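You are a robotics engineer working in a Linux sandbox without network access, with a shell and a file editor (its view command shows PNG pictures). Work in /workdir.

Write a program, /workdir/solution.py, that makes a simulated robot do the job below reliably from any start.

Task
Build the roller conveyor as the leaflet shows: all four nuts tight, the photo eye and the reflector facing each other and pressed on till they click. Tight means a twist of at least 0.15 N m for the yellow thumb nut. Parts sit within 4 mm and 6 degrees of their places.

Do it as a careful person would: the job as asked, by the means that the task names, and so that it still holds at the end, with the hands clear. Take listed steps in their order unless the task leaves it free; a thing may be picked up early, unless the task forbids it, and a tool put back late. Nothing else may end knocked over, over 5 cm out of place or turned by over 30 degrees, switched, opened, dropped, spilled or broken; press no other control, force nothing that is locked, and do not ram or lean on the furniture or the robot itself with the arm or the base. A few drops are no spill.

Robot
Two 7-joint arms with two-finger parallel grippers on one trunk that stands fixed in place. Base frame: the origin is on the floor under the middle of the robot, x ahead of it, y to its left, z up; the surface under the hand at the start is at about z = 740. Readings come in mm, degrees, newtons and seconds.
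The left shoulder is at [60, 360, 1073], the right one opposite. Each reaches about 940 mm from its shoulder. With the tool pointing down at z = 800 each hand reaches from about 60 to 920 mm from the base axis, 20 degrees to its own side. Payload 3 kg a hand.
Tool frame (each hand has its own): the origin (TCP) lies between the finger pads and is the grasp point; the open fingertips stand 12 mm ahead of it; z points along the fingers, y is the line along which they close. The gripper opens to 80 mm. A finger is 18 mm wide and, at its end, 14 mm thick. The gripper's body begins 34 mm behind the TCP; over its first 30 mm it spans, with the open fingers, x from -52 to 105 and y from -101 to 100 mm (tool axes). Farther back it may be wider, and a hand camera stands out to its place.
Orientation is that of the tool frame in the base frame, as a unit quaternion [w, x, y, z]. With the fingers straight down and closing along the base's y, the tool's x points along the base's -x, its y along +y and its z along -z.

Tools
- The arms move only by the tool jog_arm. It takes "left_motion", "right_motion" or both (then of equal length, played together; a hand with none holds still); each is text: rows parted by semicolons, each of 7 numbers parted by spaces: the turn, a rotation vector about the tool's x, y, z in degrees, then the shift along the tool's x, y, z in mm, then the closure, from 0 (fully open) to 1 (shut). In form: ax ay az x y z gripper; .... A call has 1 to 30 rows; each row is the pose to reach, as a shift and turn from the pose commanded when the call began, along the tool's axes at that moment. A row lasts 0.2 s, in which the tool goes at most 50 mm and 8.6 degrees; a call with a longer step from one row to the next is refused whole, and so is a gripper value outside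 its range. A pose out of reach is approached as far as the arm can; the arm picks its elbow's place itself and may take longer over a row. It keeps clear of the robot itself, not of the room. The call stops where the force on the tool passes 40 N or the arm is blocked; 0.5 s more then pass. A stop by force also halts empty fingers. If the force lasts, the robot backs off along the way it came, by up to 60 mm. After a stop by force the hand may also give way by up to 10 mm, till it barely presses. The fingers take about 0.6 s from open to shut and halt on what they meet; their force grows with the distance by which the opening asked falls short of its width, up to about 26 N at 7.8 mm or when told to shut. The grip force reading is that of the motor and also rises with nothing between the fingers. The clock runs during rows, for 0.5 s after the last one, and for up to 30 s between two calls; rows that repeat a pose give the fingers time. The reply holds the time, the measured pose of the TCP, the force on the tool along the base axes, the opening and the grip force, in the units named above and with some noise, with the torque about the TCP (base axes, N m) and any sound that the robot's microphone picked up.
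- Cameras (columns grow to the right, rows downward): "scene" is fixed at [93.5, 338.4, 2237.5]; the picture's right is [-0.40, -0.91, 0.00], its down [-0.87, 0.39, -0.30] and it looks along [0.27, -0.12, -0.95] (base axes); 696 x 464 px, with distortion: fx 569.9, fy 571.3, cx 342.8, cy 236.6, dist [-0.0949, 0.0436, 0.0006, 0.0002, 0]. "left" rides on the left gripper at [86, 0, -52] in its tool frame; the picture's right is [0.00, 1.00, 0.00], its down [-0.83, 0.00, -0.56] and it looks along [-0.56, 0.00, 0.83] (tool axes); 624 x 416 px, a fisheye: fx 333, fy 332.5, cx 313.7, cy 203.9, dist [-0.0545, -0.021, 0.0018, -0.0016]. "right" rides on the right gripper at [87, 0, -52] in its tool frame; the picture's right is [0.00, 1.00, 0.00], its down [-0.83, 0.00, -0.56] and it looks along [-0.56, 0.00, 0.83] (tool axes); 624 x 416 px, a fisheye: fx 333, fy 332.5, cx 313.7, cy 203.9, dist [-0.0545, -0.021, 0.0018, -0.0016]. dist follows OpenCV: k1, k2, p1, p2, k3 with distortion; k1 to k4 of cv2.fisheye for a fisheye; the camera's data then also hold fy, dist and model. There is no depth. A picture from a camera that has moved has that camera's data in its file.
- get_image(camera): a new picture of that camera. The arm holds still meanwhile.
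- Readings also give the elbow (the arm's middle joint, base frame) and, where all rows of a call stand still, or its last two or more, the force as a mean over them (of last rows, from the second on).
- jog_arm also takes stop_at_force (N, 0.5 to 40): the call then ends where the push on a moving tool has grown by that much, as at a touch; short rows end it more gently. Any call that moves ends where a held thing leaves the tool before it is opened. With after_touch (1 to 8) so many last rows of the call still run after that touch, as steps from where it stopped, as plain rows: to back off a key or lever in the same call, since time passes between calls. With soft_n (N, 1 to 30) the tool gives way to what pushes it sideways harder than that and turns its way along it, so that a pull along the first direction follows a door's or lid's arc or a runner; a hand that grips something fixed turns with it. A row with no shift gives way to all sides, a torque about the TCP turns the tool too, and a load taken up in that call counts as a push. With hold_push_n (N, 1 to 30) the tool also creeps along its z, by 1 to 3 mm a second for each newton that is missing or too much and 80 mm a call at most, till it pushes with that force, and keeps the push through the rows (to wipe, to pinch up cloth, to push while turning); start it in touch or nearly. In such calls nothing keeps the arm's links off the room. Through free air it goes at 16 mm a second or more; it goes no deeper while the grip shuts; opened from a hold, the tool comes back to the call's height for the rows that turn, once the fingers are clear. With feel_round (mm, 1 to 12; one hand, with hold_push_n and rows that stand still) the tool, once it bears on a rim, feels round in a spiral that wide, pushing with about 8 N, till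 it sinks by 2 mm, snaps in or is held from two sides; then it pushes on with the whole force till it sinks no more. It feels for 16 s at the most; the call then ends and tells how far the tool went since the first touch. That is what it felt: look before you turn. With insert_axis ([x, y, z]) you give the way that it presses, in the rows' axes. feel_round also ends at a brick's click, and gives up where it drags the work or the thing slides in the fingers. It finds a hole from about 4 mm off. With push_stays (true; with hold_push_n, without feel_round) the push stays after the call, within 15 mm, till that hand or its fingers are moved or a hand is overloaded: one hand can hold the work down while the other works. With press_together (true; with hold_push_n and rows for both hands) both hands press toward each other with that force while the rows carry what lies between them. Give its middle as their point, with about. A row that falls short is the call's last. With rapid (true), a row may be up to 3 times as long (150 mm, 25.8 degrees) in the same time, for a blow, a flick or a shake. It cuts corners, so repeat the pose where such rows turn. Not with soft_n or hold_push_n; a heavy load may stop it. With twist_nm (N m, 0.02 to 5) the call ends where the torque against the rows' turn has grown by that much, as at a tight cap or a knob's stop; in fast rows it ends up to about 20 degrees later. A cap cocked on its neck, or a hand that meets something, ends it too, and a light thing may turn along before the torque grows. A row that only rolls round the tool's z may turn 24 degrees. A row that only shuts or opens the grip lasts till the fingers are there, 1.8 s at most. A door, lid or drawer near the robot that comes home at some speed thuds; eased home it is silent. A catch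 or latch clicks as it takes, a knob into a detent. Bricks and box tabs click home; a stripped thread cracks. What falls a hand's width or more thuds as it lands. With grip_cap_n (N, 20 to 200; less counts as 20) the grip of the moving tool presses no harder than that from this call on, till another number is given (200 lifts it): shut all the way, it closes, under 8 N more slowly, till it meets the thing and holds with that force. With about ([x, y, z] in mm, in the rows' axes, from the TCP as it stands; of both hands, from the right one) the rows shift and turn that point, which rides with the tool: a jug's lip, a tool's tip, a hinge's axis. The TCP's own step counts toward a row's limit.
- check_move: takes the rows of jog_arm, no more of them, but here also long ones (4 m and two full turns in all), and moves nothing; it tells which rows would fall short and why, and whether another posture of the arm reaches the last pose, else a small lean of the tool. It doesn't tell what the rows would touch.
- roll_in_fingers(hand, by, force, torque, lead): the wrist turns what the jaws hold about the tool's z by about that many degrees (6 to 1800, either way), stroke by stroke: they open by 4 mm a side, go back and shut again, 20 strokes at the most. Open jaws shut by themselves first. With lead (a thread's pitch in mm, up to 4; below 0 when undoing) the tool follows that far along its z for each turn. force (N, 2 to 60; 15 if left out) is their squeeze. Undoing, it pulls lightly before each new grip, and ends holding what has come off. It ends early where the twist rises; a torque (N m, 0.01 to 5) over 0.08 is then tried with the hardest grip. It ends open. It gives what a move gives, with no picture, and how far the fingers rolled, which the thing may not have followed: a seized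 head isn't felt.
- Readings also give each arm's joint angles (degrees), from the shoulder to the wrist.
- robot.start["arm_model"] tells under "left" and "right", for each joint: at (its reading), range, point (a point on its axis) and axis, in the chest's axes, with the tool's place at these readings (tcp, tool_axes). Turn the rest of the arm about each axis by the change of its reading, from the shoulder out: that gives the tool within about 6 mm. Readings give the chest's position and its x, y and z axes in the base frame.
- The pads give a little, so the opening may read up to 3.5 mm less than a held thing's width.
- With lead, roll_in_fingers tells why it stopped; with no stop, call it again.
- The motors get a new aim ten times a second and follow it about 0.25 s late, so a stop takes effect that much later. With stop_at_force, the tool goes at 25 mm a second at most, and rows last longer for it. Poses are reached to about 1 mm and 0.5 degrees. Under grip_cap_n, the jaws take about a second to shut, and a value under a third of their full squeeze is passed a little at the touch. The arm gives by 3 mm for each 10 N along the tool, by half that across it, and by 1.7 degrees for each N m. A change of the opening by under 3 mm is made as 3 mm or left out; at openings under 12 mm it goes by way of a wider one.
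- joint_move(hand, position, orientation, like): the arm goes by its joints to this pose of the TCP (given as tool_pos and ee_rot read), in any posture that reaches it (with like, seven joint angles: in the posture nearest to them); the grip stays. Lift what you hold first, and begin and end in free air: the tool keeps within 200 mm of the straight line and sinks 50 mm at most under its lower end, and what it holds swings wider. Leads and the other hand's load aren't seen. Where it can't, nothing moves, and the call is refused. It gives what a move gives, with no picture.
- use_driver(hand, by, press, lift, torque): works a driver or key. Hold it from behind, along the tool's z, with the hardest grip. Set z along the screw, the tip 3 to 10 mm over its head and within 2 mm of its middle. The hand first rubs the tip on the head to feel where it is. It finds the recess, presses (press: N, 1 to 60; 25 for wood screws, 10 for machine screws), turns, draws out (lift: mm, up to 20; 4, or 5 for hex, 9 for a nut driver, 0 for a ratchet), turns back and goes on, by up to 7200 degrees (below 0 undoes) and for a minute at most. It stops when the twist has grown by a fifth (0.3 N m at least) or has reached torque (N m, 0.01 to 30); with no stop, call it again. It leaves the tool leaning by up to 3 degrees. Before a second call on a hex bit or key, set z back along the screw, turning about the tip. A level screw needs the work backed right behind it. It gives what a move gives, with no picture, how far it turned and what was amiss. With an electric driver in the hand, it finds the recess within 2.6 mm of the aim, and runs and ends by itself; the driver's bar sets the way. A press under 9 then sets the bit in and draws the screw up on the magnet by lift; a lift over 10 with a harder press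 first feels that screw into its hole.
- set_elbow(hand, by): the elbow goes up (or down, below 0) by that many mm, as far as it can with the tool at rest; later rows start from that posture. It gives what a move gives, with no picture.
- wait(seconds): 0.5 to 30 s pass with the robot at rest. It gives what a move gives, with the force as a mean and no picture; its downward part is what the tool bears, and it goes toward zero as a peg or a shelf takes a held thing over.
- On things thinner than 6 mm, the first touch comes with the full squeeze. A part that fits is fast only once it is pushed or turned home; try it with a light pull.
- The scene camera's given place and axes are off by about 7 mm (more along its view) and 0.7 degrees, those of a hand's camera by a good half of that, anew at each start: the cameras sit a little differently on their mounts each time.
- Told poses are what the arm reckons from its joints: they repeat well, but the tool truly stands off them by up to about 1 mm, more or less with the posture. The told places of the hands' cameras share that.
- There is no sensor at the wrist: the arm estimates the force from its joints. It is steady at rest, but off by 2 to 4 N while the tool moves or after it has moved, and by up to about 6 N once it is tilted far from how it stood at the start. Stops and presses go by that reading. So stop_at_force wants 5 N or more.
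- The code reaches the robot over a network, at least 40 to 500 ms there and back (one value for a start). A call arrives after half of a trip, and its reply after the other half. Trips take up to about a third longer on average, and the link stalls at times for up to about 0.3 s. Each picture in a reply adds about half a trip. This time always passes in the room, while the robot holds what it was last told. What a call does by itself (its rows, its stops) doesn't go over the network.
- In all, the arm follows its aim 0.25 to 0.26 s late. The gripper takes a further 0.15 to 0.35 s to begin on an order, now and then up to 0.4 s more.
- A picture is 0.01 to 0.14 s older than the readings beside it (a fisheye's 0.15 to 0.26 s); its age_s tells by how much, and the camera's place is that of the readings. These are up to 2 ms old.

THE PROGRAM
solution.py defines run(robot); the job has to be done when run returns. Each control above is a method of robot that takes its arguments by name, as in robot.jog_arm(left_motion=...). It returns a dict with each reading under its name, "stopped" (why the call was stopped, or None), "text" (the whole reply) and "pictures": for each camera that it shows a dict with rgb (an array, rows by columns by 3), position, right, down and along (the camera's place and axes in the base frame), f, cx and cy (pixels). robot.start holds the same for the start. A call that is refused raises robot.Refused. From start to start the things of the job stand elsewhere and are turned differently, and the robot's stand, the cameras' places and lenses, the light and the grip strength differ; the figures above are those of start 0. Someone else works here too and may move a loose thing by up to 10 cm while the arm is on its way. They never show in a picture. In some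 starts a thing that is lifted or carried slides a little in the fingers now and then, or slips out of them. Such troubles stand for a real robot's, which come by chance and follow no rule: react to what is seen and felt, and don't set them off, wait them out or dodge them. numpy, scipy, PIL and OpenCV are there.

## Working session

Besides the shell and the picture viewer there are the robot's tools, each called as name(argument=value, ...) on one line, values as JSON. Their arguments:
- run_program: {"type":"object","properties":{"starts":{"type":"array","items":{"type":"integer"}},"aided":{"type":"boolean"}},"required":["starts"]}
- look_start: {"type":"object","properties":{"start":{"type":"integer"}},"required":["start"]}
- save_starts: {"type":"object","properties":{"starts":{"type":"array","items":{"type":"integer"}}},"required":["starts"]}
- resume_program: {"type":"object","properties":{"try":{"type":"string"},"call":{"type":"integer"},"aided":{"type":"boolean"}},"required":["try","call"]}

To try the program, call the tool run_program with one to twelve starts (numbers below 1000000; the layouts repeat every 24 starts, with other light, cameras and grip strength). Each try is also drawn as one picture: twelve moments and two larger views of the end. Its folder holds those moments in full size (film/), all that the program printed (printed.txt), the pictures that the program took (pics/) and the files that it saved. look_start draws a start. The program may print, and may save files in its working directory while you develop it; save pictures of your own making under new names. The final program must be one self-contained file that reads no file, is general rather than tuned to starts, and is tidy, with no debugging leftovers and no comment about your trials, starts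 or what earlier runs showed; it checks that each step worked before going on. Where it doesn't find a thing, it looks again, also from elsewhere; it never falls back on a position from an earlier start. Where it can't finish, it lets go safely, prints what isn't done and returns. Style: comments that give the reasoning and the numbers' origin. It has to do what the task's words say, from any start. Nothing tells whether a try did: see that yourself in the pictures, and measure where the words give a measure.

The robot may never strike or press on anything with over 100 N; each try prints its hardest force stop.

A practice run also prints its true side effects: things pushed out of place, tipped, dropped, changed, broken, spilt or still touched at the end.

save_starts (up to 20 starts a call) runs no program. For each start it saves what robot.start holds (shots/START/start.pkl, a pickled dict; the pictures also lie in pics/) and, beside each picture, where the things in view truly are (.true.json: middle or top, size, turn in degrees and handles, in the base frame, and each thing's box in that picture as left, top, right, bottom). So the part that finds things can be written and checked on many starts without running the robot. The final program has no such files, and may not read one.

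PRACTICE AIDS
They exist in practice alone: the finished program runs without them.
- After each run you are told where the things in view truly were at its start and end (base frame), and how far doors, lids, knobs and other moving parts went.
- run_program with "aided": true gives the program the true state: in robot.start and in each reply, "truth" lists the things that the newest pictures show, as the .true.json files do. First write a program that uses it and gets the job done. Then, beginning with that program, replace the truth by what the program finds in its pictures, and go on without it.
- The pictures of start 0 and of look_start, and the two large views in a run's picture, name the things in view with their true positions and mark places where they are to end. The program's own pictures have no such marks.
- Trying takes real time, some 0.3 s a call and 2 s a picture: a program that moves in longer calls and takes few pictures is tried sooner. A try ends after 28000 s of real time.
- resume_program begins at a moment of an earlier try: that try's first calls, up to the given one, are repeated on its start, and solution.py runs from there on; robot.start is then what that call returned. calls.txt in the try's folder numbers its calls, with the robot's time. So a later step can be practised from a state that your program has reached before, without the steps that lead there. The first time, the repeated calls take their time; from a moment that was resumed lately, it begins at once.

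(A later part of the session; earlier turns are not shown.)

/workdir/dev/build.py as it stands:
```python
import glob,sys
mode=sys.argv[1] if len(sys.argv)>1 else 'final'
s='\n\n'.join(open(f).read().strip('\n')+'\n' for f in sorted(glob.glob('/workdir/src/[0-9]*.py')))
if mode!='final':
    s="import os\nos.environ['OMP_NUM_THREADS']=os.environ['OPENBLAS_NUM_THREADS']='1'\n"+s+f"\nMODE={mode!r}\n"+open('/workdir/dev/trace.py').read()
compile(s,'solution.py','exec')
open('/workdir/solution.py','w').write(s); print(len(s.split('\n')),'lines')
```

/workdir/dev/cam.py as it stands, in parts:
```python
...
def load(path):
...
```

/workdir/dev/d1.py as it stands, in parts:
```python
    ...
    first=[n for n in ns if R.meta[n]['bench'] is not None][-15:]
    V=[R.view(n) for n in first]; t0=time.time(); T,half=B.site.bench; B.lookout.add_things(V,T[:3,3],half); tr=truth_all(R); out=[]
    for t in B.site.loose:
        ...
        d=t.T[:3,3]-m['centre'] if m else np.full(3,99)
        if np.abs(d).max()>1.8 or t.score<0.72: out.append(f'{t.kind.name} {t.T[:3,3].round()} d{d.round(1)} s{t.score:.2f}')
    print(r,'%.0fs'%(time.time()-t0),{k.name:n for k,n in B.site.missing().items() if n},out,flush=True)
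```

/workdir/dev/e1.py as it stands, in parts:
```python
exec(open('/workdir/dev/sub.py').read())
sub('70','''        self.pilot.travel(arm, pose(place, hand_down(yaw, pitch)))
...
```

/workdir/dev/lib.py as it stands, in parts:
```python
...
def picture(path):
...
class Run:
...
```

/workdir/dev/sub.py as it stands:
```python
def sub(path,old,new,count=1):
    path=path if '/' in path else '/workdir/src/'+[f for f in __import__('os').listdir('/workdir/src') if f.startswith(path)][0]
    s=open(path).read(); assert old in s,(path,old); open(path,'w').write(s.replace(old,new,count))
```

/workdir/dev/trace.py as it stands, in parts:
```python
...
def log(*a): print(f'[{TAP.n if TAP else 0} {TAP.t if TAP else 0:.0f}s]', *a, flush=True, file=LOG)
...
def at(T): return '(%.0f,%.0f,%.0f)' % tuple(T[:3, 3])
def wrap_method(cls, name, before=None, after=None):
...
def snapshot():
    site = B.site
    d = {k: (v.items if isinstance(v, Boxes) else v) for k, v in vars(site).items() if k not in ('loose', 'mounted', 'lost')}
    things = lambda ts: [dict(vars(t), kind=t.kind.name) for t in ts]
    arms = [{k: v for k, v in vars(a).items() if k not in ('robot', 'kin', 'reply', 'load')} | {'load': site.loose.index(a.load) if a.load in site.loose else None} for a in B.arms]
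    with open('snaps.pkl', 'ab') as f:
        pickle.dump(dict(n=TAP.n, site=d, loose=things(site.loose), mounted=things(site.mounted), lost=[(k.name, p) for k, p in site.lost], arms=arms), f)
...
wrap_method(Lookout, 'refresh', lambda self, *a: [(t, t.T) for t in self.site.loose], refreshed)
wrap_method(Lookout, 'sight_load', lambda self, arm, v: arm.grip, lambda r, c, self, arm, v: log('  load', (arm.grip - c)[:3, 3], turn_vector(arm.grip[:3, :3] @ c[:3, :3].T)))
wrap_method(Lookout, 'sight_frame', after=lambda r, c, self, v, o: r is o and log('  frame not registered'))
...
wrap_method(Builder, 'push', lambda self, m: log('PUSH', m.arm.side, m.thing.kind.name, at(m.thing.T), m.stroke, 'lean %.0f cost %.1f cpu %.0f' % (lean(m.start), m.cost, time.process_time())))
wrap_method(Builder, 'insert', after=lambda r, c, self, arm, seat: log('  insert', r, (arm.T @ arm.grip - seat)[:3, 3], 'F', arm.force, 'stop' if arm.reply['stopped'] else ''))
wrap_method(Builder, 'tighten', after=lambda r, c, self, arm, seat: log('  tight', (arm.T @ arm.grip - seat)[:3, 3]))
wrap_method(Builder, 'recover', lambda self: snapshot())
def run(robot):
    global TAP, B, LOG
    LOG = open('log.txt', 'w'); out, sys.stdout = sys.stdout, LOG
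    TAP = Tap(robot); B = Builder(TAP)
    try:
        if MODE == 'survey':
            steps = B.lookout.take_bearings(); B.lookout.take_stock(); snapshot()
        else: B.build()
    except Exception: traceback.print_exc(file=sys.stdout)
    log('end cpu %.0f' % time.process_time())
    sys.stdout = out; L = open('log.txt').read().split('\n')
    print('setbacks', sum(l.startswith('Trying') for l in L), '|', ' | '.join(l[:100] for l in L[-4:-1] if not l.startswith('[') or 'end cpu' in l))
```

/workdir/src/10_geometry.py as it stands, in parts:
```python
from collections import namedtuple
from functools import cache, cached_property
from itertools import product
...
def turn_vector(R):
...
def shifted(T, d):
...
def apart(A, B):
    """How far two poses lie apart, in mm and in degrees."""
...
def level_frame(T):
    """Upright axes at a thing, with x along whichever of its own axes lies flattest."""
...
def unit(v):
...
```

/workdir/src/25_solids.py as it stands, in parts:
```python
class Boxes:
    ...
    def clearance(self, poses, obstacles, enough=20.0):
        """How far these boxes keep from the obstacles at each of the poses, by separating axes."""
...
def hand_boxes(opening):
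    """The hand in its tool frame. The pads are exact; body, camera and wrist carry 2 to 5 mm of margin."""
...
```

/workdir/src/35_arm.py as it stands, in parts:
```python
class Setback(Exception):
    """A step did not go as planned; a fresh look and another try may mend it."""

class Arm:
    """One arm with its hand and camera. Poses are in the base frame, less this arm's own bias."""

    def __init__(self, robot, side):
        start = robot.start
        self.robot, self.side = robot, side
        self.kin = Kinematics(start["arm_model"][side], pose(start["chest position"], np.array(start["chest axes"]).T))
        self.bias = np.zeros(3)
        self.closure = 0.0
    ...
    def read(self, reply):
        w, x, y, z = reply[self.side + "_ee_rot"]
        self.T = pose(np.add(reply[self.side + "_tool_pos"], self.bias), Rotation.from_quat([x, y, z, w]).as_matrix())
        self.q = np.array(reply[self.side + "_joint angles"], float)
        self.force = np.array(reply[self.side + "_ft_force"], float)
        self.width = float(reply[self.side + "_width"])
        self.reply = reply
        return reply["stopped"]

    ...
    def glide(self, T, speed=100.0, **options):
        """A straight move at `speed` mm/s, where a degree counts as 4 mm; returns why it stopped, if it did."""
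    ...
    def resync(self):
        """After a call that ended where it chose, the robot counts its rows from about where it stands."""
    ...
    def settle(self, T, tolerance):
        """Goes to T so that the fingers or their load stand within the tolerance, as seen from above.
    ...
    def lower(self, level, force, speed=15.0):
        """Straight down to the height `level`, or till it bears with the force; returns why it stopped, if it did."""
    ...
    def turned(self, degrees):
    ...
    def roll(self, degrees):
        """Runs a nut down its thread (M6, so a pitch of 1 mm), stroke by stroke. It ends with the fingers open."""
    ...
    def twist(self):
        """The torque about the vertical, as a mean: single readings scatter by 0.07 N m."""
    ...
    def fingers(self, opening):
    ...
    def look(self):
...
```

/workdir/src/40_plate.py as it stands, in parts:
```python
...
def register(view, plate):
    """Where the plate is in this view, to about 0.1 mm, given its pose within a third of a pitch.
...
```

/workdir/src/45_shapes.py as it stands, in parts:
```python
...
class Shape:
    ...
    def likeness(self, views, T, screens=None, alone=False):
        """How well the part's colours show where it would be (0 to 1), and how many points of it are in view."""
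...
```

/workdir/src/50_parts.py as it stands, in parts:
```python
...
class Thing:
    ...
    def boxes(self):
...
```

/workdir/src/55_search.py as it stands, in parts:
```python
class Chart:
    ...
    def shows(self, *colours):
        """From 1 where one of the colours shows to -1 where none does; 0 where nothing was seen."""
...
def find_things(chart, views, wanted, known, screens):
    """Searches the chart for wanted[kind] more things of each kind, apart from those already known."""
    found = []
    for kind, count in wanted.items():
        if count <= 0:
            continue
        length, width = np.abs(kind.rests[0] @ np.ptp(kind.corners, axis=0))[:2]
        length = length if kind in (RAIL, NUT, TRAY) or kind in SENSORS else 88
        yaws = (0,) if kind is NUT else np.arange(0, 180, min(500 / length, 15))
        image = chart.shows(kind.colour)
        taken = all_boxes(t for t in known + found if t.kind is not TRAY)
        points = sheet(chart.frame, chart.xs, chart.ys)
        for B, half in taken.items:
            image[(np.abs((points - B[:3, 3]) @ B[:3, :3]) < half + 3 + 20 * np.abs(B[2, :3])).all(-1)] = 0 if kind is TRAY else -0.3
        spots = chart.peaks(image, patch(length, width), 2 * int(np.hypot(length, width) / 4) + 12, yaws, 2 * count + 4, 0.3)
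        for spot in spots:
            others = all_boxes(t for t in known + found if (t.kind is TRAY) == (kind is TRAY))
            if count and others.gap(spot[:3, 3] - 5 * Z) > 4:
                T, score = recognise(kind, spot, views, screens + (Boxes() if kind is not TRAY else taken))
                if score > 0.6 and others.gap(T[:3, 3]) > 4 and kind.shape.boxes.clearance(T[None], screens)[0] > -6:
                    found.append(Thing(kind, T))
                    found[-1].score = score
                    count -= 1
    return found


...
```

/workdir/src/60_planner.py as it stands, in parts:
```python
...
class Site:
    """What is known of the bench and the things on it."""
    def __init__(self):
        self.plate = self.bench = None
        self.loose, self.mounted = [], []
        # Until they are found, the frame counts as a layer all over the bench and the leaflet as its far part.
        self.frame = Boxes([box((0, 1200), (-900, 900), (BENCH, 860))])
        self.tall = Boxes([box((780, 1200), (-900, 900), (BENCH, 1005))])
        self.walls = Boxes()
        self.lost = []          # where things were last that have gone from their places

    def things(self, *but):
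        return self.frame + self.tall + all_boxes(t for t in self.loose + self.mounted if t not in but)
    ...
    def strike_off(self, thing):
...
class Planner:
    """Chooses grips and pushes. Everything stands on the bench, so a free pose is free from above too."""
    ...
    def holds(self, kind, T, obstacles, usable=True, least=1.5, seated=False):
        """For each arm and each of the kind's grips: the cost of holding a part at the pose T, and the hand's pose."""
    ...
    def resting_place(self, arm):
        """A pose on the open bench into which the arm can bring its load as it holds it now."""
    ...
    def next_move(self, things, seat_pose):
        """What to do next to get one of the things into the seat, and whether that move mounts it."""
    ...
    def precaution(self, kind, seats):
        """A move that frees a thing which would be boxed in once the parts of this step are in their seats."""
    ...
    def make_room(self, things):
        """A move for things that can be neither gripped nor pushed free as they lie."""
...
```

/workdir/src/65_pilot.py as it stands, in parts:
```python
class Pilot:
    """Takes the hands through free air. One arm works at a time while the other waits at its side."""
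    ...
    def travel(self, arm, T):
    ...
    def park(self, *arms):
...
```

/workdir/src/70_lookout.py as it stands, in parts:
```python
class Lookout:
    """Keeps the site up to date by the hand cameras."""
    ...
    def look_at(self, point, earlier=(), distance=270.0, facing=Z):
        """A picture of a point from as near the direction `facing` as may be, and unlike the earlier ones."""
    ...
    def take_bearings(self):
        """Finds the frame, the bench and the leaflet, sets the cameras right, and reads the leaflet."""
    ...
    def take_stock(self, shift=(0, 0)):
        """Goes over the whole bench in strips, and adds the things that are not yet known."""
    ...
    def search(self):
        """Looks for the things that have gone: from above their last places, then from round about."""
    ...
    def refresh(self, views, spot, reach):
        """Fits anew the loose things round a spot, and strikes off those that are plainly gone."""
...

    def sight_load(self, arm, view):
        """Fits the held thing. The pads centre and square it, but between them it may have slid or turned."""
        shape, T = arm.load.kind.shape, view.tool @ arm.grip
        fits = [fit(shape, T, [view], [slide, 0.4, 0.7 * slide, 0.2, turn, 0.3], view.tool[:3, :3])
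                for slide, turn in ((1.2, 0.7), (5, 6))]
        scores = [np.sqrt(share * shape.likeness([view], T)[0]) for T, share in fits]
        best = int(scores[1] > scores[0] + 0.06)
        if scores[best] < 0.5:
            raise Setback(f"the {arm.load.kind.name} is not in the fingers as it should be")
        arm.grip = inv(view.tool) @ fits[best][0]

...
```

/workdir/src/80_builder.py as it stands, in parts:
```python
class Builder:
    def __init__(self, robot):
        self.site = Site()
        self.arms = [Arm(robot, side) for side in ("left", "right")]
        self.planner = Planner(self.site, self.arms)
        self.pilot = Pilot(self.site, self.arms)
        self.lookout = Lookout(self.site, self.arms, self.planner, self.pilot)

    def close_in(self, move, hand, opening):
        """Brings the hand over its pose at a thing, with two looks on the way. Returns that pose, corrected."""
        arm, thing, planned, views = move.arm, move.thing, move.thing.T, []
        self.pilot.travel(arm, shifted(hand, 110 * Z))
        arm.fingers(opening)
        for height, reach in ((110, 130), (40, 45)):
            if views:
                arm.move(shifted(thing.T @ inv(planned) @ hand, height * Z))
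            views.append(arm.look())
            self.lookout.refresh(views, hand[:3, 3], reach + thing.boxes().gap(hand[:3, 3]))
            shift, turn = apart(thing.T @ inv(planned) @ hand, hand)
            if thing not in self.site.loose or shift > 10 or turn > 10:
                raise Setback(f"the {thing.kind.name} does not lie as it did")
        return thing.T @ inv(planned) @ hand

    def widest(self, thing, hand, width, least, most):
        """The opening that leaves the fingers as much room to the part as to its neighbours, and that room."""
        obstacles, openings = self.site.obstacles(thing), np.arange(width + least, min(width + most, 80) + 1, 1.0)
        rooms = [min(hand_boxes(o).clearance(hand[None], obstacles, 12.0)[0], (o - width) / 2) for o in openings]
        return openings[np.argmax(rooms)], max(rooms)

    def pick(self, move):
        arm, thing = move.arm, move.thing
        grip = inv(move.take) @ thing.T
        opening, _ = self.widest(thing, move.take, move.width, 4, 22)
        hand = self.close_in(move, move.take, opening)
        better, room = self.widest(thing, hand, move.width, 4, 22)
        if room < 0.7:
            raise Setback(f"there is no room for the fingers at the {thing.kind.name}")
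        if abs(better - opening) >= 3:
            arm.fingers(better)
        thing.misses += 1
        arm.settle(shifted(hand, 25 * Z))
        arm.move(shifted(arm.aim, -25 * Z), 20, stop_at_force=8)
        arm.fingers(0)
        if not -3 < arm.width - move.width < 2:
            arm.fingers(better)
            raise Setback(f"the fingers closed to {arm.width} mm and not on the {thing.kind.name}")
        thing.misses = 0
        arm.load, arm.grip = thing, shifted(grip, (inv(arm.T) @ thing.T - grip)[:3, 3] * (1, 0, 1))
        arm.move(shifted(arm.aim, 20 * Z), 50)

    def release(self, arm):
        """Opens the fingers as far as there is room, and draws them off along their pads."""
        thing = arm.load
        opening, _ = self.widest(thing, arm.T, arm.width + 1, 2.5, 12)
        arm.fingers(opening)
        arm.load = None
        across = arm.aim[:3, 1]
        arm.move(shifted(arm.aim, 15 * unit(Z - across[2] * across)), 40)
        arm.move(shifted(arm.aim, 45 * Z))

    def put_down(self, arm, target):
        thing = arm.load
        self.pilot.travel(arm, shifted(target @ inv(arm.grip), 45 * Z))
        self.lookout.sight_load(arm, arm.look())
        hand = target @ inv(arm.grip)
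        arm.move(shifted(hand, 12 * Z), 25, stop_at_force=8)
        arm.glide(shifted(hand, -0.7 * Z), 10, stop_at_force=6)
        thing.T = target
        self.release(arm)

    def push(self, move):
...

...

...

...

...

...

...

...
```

View /workdir/view/a.png

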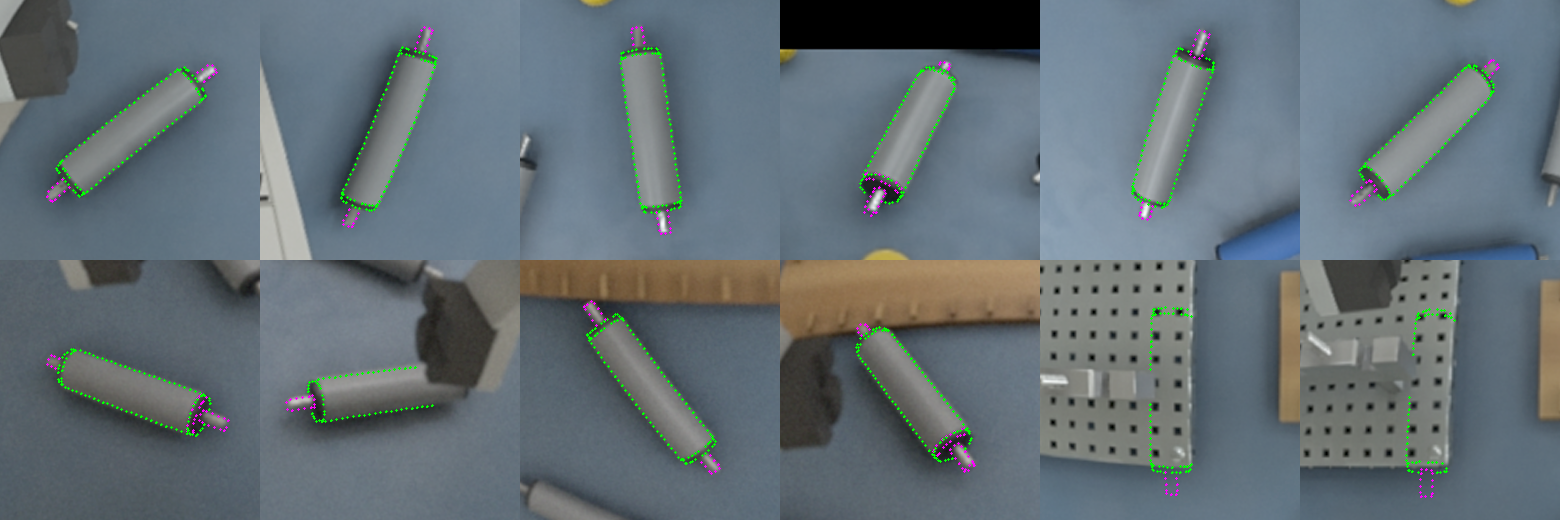

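```bash
cd /workdir; sed -i 's/t0=time.time(); T,half=B.site.bench;/t0=time.time(); B.site.loose=[]; T,half=B.site.bench;/; s/if np.abs(d).max()>1.8 or t.score<0.72/if 50>np.abs(d).max()>1.8 and t.kind not in (EYE,TRAY) or np.abs(d).max()>50 and t.kind not in (REFLECTOR,TRAY) or t.score<0.7/' dev/d1.py; python dev/d1.py 019_start0 25 26 27 28 29 30 31 32 33 36
```

```text
019_start0 12s {'tray': 1} ['tray [ 600. -213.  744.] d[ 0.6  1.8 -2.1] s0.62']
25 14s {} ['grey roller [488. 472. 751.] d[ 0.1 -0.3 -0.2] s0.67', 'grey roller [ 398. -278.  751.] d[-0.1  1.  -0.2] s0.62']
26 13s {} ['grey roller [ 875. -337.  751.] d[ 1.3  0.6 -0.2] s0.66', 'grey roller [ 784. -296.  751.] d[ 1.8 -0.1 -0.3] s0.65', 'grey roller [ 690. -185.  751.] d[ 1.1  0.8 -0.2] s0.69']
27 11s {} ['tray [544. 325. 744.] d[99 99 99] s0.61']
28 13s {} ['tray [569. 318. 744.] d[99 99 99] s0.66']
29 14s {} ['tray [ 503. -294.  744.] d[99 99 99] s0.63']
30 12s {} []
31 12s {} ['tray [ 561. -277.  744.] d[99 99 99] s0.68', 'blue roller [493. 236. 751.] d[ 0.4  0.5 -1.8] s0.76']
32 11s {} ['tray [ 561. -238.  744.] d[99 99 99] s0.61']
33 12s {} ['tray [645. 370. 744.] d[99 99 99] s0.70']
36 14s {} []
```

```bash
cd /workdir; python - <<'EOF'
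exec(open('dev/sub.py').read())
sub('55','''                if score > 0.6 and others.gap(T[:3, 3]) > 4 and kind.shape.boxes.clearance(T[None], screens)[0] > -6:''',
'''                possible = others.gap(T[:3, 3]) > 4 and kind.shape.boxes.clearance(T[None], screens)[0] > -6
                if possible and score > (0.45 if kind is TRAY else 0.56):       # rollers cover part of a tray''')
s=open('src/70_lookout.py').read()
a=s.index('    def sight_load(')
s=s[:a]+'''    def review(self, spot):
        """Checks the things round a spot where something unforeseen has happened."""
        views = self.look_at(np.r_[spot[:2], BENCH + 10])
        if views:
            self.refresh(views, spot, 170)

    def sight_load(self, arm, view):
        """Fits the held thing, if it shows. The pads centre and square it, but between them it may slide or turn."""
        shape, T = arm.load.kind.shape, view.tool @ arm.grip
        fits = [fit(shape, T, [view], [slide, 0.4, slide, 0.2, turn, 0.3], view.tool[:3, :3])
                for slide, turn in ((0.8, 0.7), (4, 6))]
        scores = [np.sqrt(share * shape.likeness([view], T)[0]) for T, share in fits]
        best = int(scores[1] > scores[0] + 0.06)
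        if scores[best] > 0.5:
            arm.grip = inv(view.tool) @ fits[best][0]
        return scores[best] > 0.5

    def sight_frame(self, view, otherwise):
        """The frame as it stands to the hand in this posture, with the arm's own error in it."""
        plate, _ = register(view, self.site.plate)
        return plate if plate is not None and apart(plate, self.site.plate)[0] < 5 else otherwise

    def sight_seat(self, thing, views):
        """Where a part that should be in its seat truly lies, and how well it shows there."""
        kind, screens = thing.kind, self.site.things(thing)
        doubt = [2, 2, 2, 0 if kind in ROLLERS else 2, 3, 0 if kind is NUT else 3]
        T, share = fit(kind.shape, thing.T, views, doubt, thing.T[:3, :3], screens)
        return T, np.sqrt(share * kind.shape.likeness(views, T, screens)[0])

    def check_seat(self, thing, views):
        """Whether a mounted part sits within the task's 4 mm and 6 degrees, less the doubt of a picture.

        If it doesn't seem so even from two more sides, it counts as loose again."""
        site, spot = self.site, thing.T[:3, 3]
        for _ in range(3):
            T, score = self.sight_seat(thing, views)
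            shift, turn = apart(T, thing.T)
            if score > 0.6 and shift < 3 and turn < 4:
                return True
            if len(views) < 3:
                views = views + self.look_at(spot, views, 220)
        site.mounted.remove(thing)
        site.loose.append(thing)
        thing.T = T
        if score < 0.6:
            site.strike_off(thing)
        return False
'''
open('src/70_lookout.py','w').write(s)
open('src/80_builder.py','w').write('''class Builder:
    """Takes the parts to their seats in the leaflet's order, and checks each before the next."""

    def __init__(self, robot):
        self.site = Site()
        self.arms = [Arm(robot, side) for side in ("left", "right")]
        self.planner = Planner(self.site, self.arms)
        self.pilot = Pilot(self.site, self.arms)
        self.lookout = Lookout(self.site, self.arms, self.planner, self.pilot)

    def close_in(self, move, hand, opening):
        """Brings the hand over its pose at a thing, with two looks on the way. Returns that pose, corrected."""
        arm, thing, planned, views = move.arm, move.thing, move.thing.T, []
        self.pilot.travel(arm, shifted(hand, 110 * Z))
        arm.fingers(opening)
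        for height, reach in ((110, 130), (40, 45)):
            if views:
                arm.move(shifted(thing.T @ inv(planned) @ hand, height * Z))
            views.append(arm.look())
            self.lookout.refresh(views, hand[:3, 3], reach + thing.boxes().gap(hand[:3, 3]))
            shift, turn = apart(thing.T @ inv(planned) @ hand, hand)
            if thing not in self.site.loose or shift > 10 or turn > 10:
                raise Setback(f"the {thing.kind.name} does not lie as it did")
        return thing.T @ inv(planned) @ hand

    @staticmethod
    def descend(arm, hand, room):
        """The last stretch down beside a thing: as exact as the room asks, and ended by a light touch."""
        arm.settle(shifted(hand, 25 * Z), np.clip(room / 3, 0.4, 1.0))
        if arm.lower(hand[2, 3], 8, 20) and arm.T[2, 3] > hand[2, 3] + 1.5:
            arm.move(shifted(arm.aim, 30 * Z))
            raise Setback(f"the {arm.side} fingers met something on their way down")

    def widest(self, thing, hand, width, least, most):
        """The opening that leaves the fingers as much room to the part as to its neighbours, and that room."""
        obstacles, openings = self.site.obstacles(thing), np.arange(width + least, min(width + most, 80) + 1, 1.0)
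        rooms = [min(hand_boxes(o).clearance(hand[None], obstacles, 12.0)[0], (o - width) / 2) for o in openings]
        return openings[np.argmax(rooms)], max(rooms)

    def pick(self, move):
        arm, thing = move.arm, move.thing
        grip = inv(move.take) @ thing.T
        opening, _ = self.widest(thing, move.take, move.width, 4, 22)
        hand = self.close_in(move, move.take, opening)
        better, room = self.widest(thing, hand, move.width, 4, 22)
        if room < 0.7:
            raise Setback(f"there is no room for the fingers at the {thing.kind.name}")
        if abs(better - opening) >= 3:          # the gripper makes no smaller steps
            arm.fingers(better)
        self.descend(arm, hand, room)
        arm.fingers(0)
        if not -3 < arm.width - move.width < 2:
            width = arm.width
            arm.fingers(max(better, width + 4))
            raise Setback(f"the fingers closed to {width} mm and not on the {thing.kind.name}")
        arm.load, arm.grip = thing, shifted(grip, (inv(arm.T) @ thing.T - grip)[:3, 3] * (1, 0, 1))
        arm.move(shifted(arm.aim, 20 * Z), 50)

    def release(self, arm):
        """Opens the fingers as far as there is room, and draws them off along their pads."""
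        opening, _ = self.widest(arm.load, arm.T, arm.width + 1, 2.5, 12)
        arm.load = None
        arm.fingers(opening)
        across = arm.aim[:3, 1]
        arm.move(shifted(arm.aim, 15 * unit(Z - across[2] * across)), 40)
        arm.move(shifted(arm.aim, 45 * Z))

    def put_down(self, arm, target):
        """Sets the load on the bench by touch, and looks how it has come to lie."""
        thing = arm.load
        self.pilot.travel(arm, shifted(target @ inv(arm.grip), 45 * Z))
        seen = self.lookout.sight_load(arm, arm.look())
        hand = target @ inv(arm.grip)
        arm.move(shifted(hand, 40 * Z), 50)
        arm.lower(hand[2, 3] - 2, 6)
        if seen and arm.T[2, 3] > hand[2, 3] + 5 and thing.misses < 6:
            arm.move(shifted(arm.aim, 30 * Z))
            raise Setback(f"something lies where the {thing.kind.name} was to go")
        thing.T = target
        self.release(arm)
        self.lookout.refresh([arm.look()], target[:3, 3], 10)

    def push(self, move):
        """Slides a thing along the bench with the shut fingers."""
        arm, thing = move.arm, move.thing
        start = self.close_in(move, move.start, 0)
        stroke = start[:3, :3] @ move.start[:3, :3].T @ move.stroke
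        path = np.array([shifted(start, share * stroke) for share in np.linspace(0, 1, 9)])
        room = hand_boxes(0).clearance(path, self.site.obstacles(thing), 3.0).min()
        if room < 0.3:
            raise Setback(f"there is no room to push the {thing.kind.name}")
        self.descend(arm, start, room)
        stopped = arm.glide(shifted(arm.aim, stroke), 20, stop_at_force=10)
        way = unit(stroke)
        thing.T = shifted(thing.T, max((arm.T - start)[:3, 3] @ way - 3, 0) * way)
        arm.move(shifted(arm.aim, -2 * way + 2 * Z), 20)
        arm.move(shifted(arm.aim, 90 * Z))
        self.lookout.refresh([arm.look()], thing.T[:3, 3], 90)
        if stopped:
            raise Setback(f"the {thing.kind.name} does not slide freely")

    def mount(self, arm, target, seat):
        """Lowers the held part into its seat, with the frame and the part sighted in one picture."""
        site, thing, kind = self.site, arm.load, arm.load.kind
        place, plate = inv(site.plate) @ target, site.plate
        self.pilot.travel(arm, shifted(target @ inv(arm.grip), (kind.rise + 45) * Z))
        # The picture leaves most doubt along the hand's x, which is near its line of sight.
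        for aside in ((0, 0), (0, 0), (1, 0), (-1, 0), (0, 0.8), (0, -0.8), (2, 0), (-2, 0)):
            view = arm.look()
            plate = self.lookout.sight_frame(view, plate)
            if not self.lookout.sight_load(arm, view):
                raise Setback(f"the {kind.name} is not in the fingers as it should be")
            hand = plate @ place @ inv(arm.grip)
            hand = shifted(hand, level_frame(hand)[:3, :2] @ aside)
            arm.settle(shifted(hand, kind.rise * Z), 0.35)
            if self.thread(arm, hand) if kind is NUT else self.insert(arm, hand):
                break
            arm.move(shifted(arm.aim, kind.rise * Z), 30)
            arm.move(shifted(hand, (kind.rise + 45) * Z))
        else:
            raise Setback(f"the {kind.name} does not go into its seat")
        tight = kind is not NUT or self.tighten(arm)
        thing.T = site.plate @ seat
        site.loose.remove(thing)
        site.mounted.append(thing)
        self.release(arm)
        if not self.lookout.check_seat(thing, [arm.look()]):
            raise Setback(f"the {kind.name} does not sit in its place")
        if not tight:
            raise GivenUp("a nut does not get tight")

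    @staticmethod
    def insert(arm, hand):
        """Goes down till the part bears, and tells whether it is home: deep enough, or a sensor by its click."""
        kind = arm.load.kind
        arm.lower(hand[2, 3] - kind.push / 3, kind.push, 10)        # the arm gives 3 mm for 10 N
        if kind not in SENSORS:
            return arm.T[2, 3] < hand[2, 3] + 2.5
        for force in (20, 26):
            if "snap" not in arm.heard and arm.T[2, 3] < hand[2, 3] + 5:
                arm.lower(arm.aim[2, 3] - force / 3, force, 8)
        return "snap" in arm.heard

    @staticmethod
    def thread(arm, hand):
        """Sets the nut on its stud and gives it a quarter turn. It has caught if it then resists a light pull."""
        arm.lower(hand[2, 3], NUT.push, 10)
        arm.glide(arm.turned(90), 200, hold_push_n=4)
        arm.resync()
        return bool(arm.glide(shifted(arm.aim, 4 * Z), 8, stop_at_force=6))

    @staticmethod
    def tighten(arm):
        """Runs the nut down its six turns, gives it a firm last turn and measures the twist that it holds."""
        for call in range(8):
            stopped = arm.roll(1800 if call < 2 else 400)
            if arm.width < 5:
                return False
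            if stopped or call >= 2:
                # The roll's own stop goes by a noisy reading and may leave less than the 0.15 N m asked.
                opening = arm.width
                arm.move(arm.turned(-15))
                arm.fingers(0)
                arm.move(arm.turned(15), 30)
                held = arm.twist()
                arm.fingers(opening)
                if held - arm.twist() > 0.2:
                    return True
        return False

    def recover(self):
        """Puts down what a hand still holds after a setback, and looks for the things that have gone."""
        for arm in self.arms:
            if arm.load and arm.width < 5:
                arm.load.T = arm.T
                self.site.strike_off(arm.load)
                arm.load = None
            if arm.load:
                with self.attempt(arm.load):
                    self.put_down(arm, self.planner.resting_place(arm))
        while self.site.doubts:
            self.lookout.review(self.site.doubts.pop())
        self.lookout.search()

    @contextmanager
    def attempt(self, thing):
        """Notes a setback against the thing and the place where it was."""
        spot = thing.T[:3, 3]
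        try:
            yield
        except Setback:
            thing.misses += 1
            self.site.doubts = [spot]
            raise

    def perform(self, move, seat=None):
        with self.attempt(move.thing):
            if isinstance(move, Push):
                return self.push(move)
            self.pick(move)
            if seat is None:
                self.put_down(move.arm, move.target)
            else:
                self.mount(move.arm, move.target, seat)

    def fill(self, kind, seat, seats):
        """Gets a part of this kind into the seat, one of the seats of a step, whatever has to be moved first."""
        site, planner, precautions = self.site, self.planner, 4 * (seat is seats[0])
        for _ in range(24):
            try:
                self.recover()
                things = [thing for thing in site.loose if thing.kind is kind]
                if not things:
                    self.lookout.take_stock(planner.dice.uniform(-60, 60, 2))
                    continue
                move, mounts = precautions and planner.precaution(kind, seats), False
                precautions = precautions - 1 if move else 0
                if not move:
                    move, mounts = planner.next_move(things, seat)
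                move = move or planner.make_room(things)
                if not move:
                    raise GivenUp(f"no {kind.name} can be reached")
                self.perform(move, seat if mounts else None)
                if mounts:
                    return
            except Setback as setback:
                print("Trying again:", setback)
        raise GivenUp(f"the {kind.name} could not be mounted")

    def build(self):
        steps = self.lookout.take_bearings()
        self.lookout.take_stock()
        for kind, seats in steps:
            for seat in seats:
                self.fill(kind, seat, seats)
        self.pilot.park(*self.arms)


def run(robot):
    Builder(robot).build()
''')
sub('10','from functools','from contextlib import contextmanager\nfrom functools')
sub('35','''class Arm:''','''class GivenUp(Exception):
    """A step cannot be done, so the later ones must not be begun."""


class Arm:''')
sub('35','''        self.reply = reply
''','''        self.heard = " ".join(line for line in reply["text"].split("\\n") if line.startswith("heard"))
        self.reply = reply
''')
sub('60','''        self.lost = []          # where things were last that have gone from their places
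''','''        self.lost = []          # where things were last that have gone from their places
        self.doubts = []        # spots round which things may not lie as they are noted
''')
t=open('dev/trace.py').read()
t=t.replace("lambda self, arm, v: arm.grip, lambda r, c, self, arm, v: log('  load', (arm.grip - c)[:3, 3], turn_vector(arm.grip[:3, :3] @ c[:3, :3].T)))","lambda self, arm, v: arm.grip, lambda r, c, self, arm, v: log('  load' if r else '  LOAD UNSEEN', (arm.grip - c)[:3, 3], turn_vector(arm.grip[:3, :3] @ c[:3, :3].T)))")
a=t.index("wrap_method(Builder, 'insert'"); b=t.index("wrap_method(Builder, 'recover'")
t=t[:a]+'''def wrap_static(cls, name, after):
    f = getattr(cls, name)
    def g(*a, **k):
        r = f(*a, **k); after(r, *a, **k); return r
    setattr(cls, name, staticmethod(g))
wrap_static(Builder, 'insert', lambda r, arm, hand: log('  insert', r, (arm.T - hand)[:3, 3], 'F', arm.force, 'stop' if arm.reply['stopped'] else ''))
wrap_static(Builder, 'thread', lambda r, arm, hand: log('  thread', r, (arm.T - hand)[:3, 3], 'F', arm.force))
wrap_static(Builder, 'tighten', lambda r, arm: log('  tight', r, at(arm.T)))
wrap_method(Arm, 'twist', after=lambda r, c, self: log('  twist %.2f' % r, self.width, self.reply[self.side + '_grasp_force']))
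wrap_method(Builder, 'put_down', lambda self, arm, T: log('  put down at', at(T)))
_fill = Builder.fill
def fill(self, *a):
    try: _fill(self, *a)
    except GivenUp as e:
        log('GIVEN UP', e); FAILS.append(str(e))
        if len(FAILS) > 2: raise
FAILS = []; Builder.fill = fill
'''+t[b:]
t=t.replace("if k not in ('robot', 'kin', 'reply', 'load')","if k not in ('robot', 'kin', 'reply', 'load')").replace("print('setbacks', sum(l.startswith('Trying') for l in L), '|',","print('mounted', len(B.site.mounted), 'setbacks', sum(l.startswith('Trying') for l in L), FAILS, '|',")
open('dev/trace.py','w').write(t)
EOF
grep -n "def wrap_method" -A8 dev/trace.py | head -12; python - <<'EOF'
import pickle
s=pickle.load(open('/workdir/shots/0/start.pkl','rb')); print([k for k in s]); 
EOF
python dev/build.py full
```

```text
32:def wrap_method(cls, name, before=None, after=None):
33-    f = getattr(cls, name)
34-    def g(*a, **k):
35-        c = before(*a, **k) if before else None
36-        r = f(*a, **k)
37-        if after: after(r, c, *a, **k)
38-        return r
39-    setattr(cls, name, g)
40-class Pick(pickle.Pickler):
['stopped', 'text', 't', 'left_tool_pos', 'left_ee_rot', 'left_ft_force', 'left_moment', 'left_width', 'left_grasp_force', 'left_joint angles', 'left_elbow', 'right_tool_pos', 'right_ee_rot', 'right_ft_force', 'right_moment', 'right_width', 'right_grasp_force', 'right_joint angles', 'right_elbow', 'chest position', 'chest axes', 'pictures', 'arm_model']
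2015 lines
```

```bash
cd /workdir; python - <<'EOF'
exec(open('/workdir/dev/lib.py').read())
R=Run('021_start0'); print([k for k in R.replies[629][2]], R.replies[629][2].get('heard'))
EOF
```

```text
['stopped', 'text', 't', 'left_tool_pos', 'left_ee_rot', 'left_ft_force', 'left_moment', 'left_width', 'left_grasp_force', 'left_joint angles', 'left_elbow', 'right_tool_pos', 'right_ee_rot', 'right_ft_force', 'right_moment', 'right_width', 'right_grasp_force', 'right_joint angles', 'right_elbow', "right joints allow a turn about the tool's z of", 'chest position', 'chest axes', 'heard', 'truth', 'pictures'] snap
```

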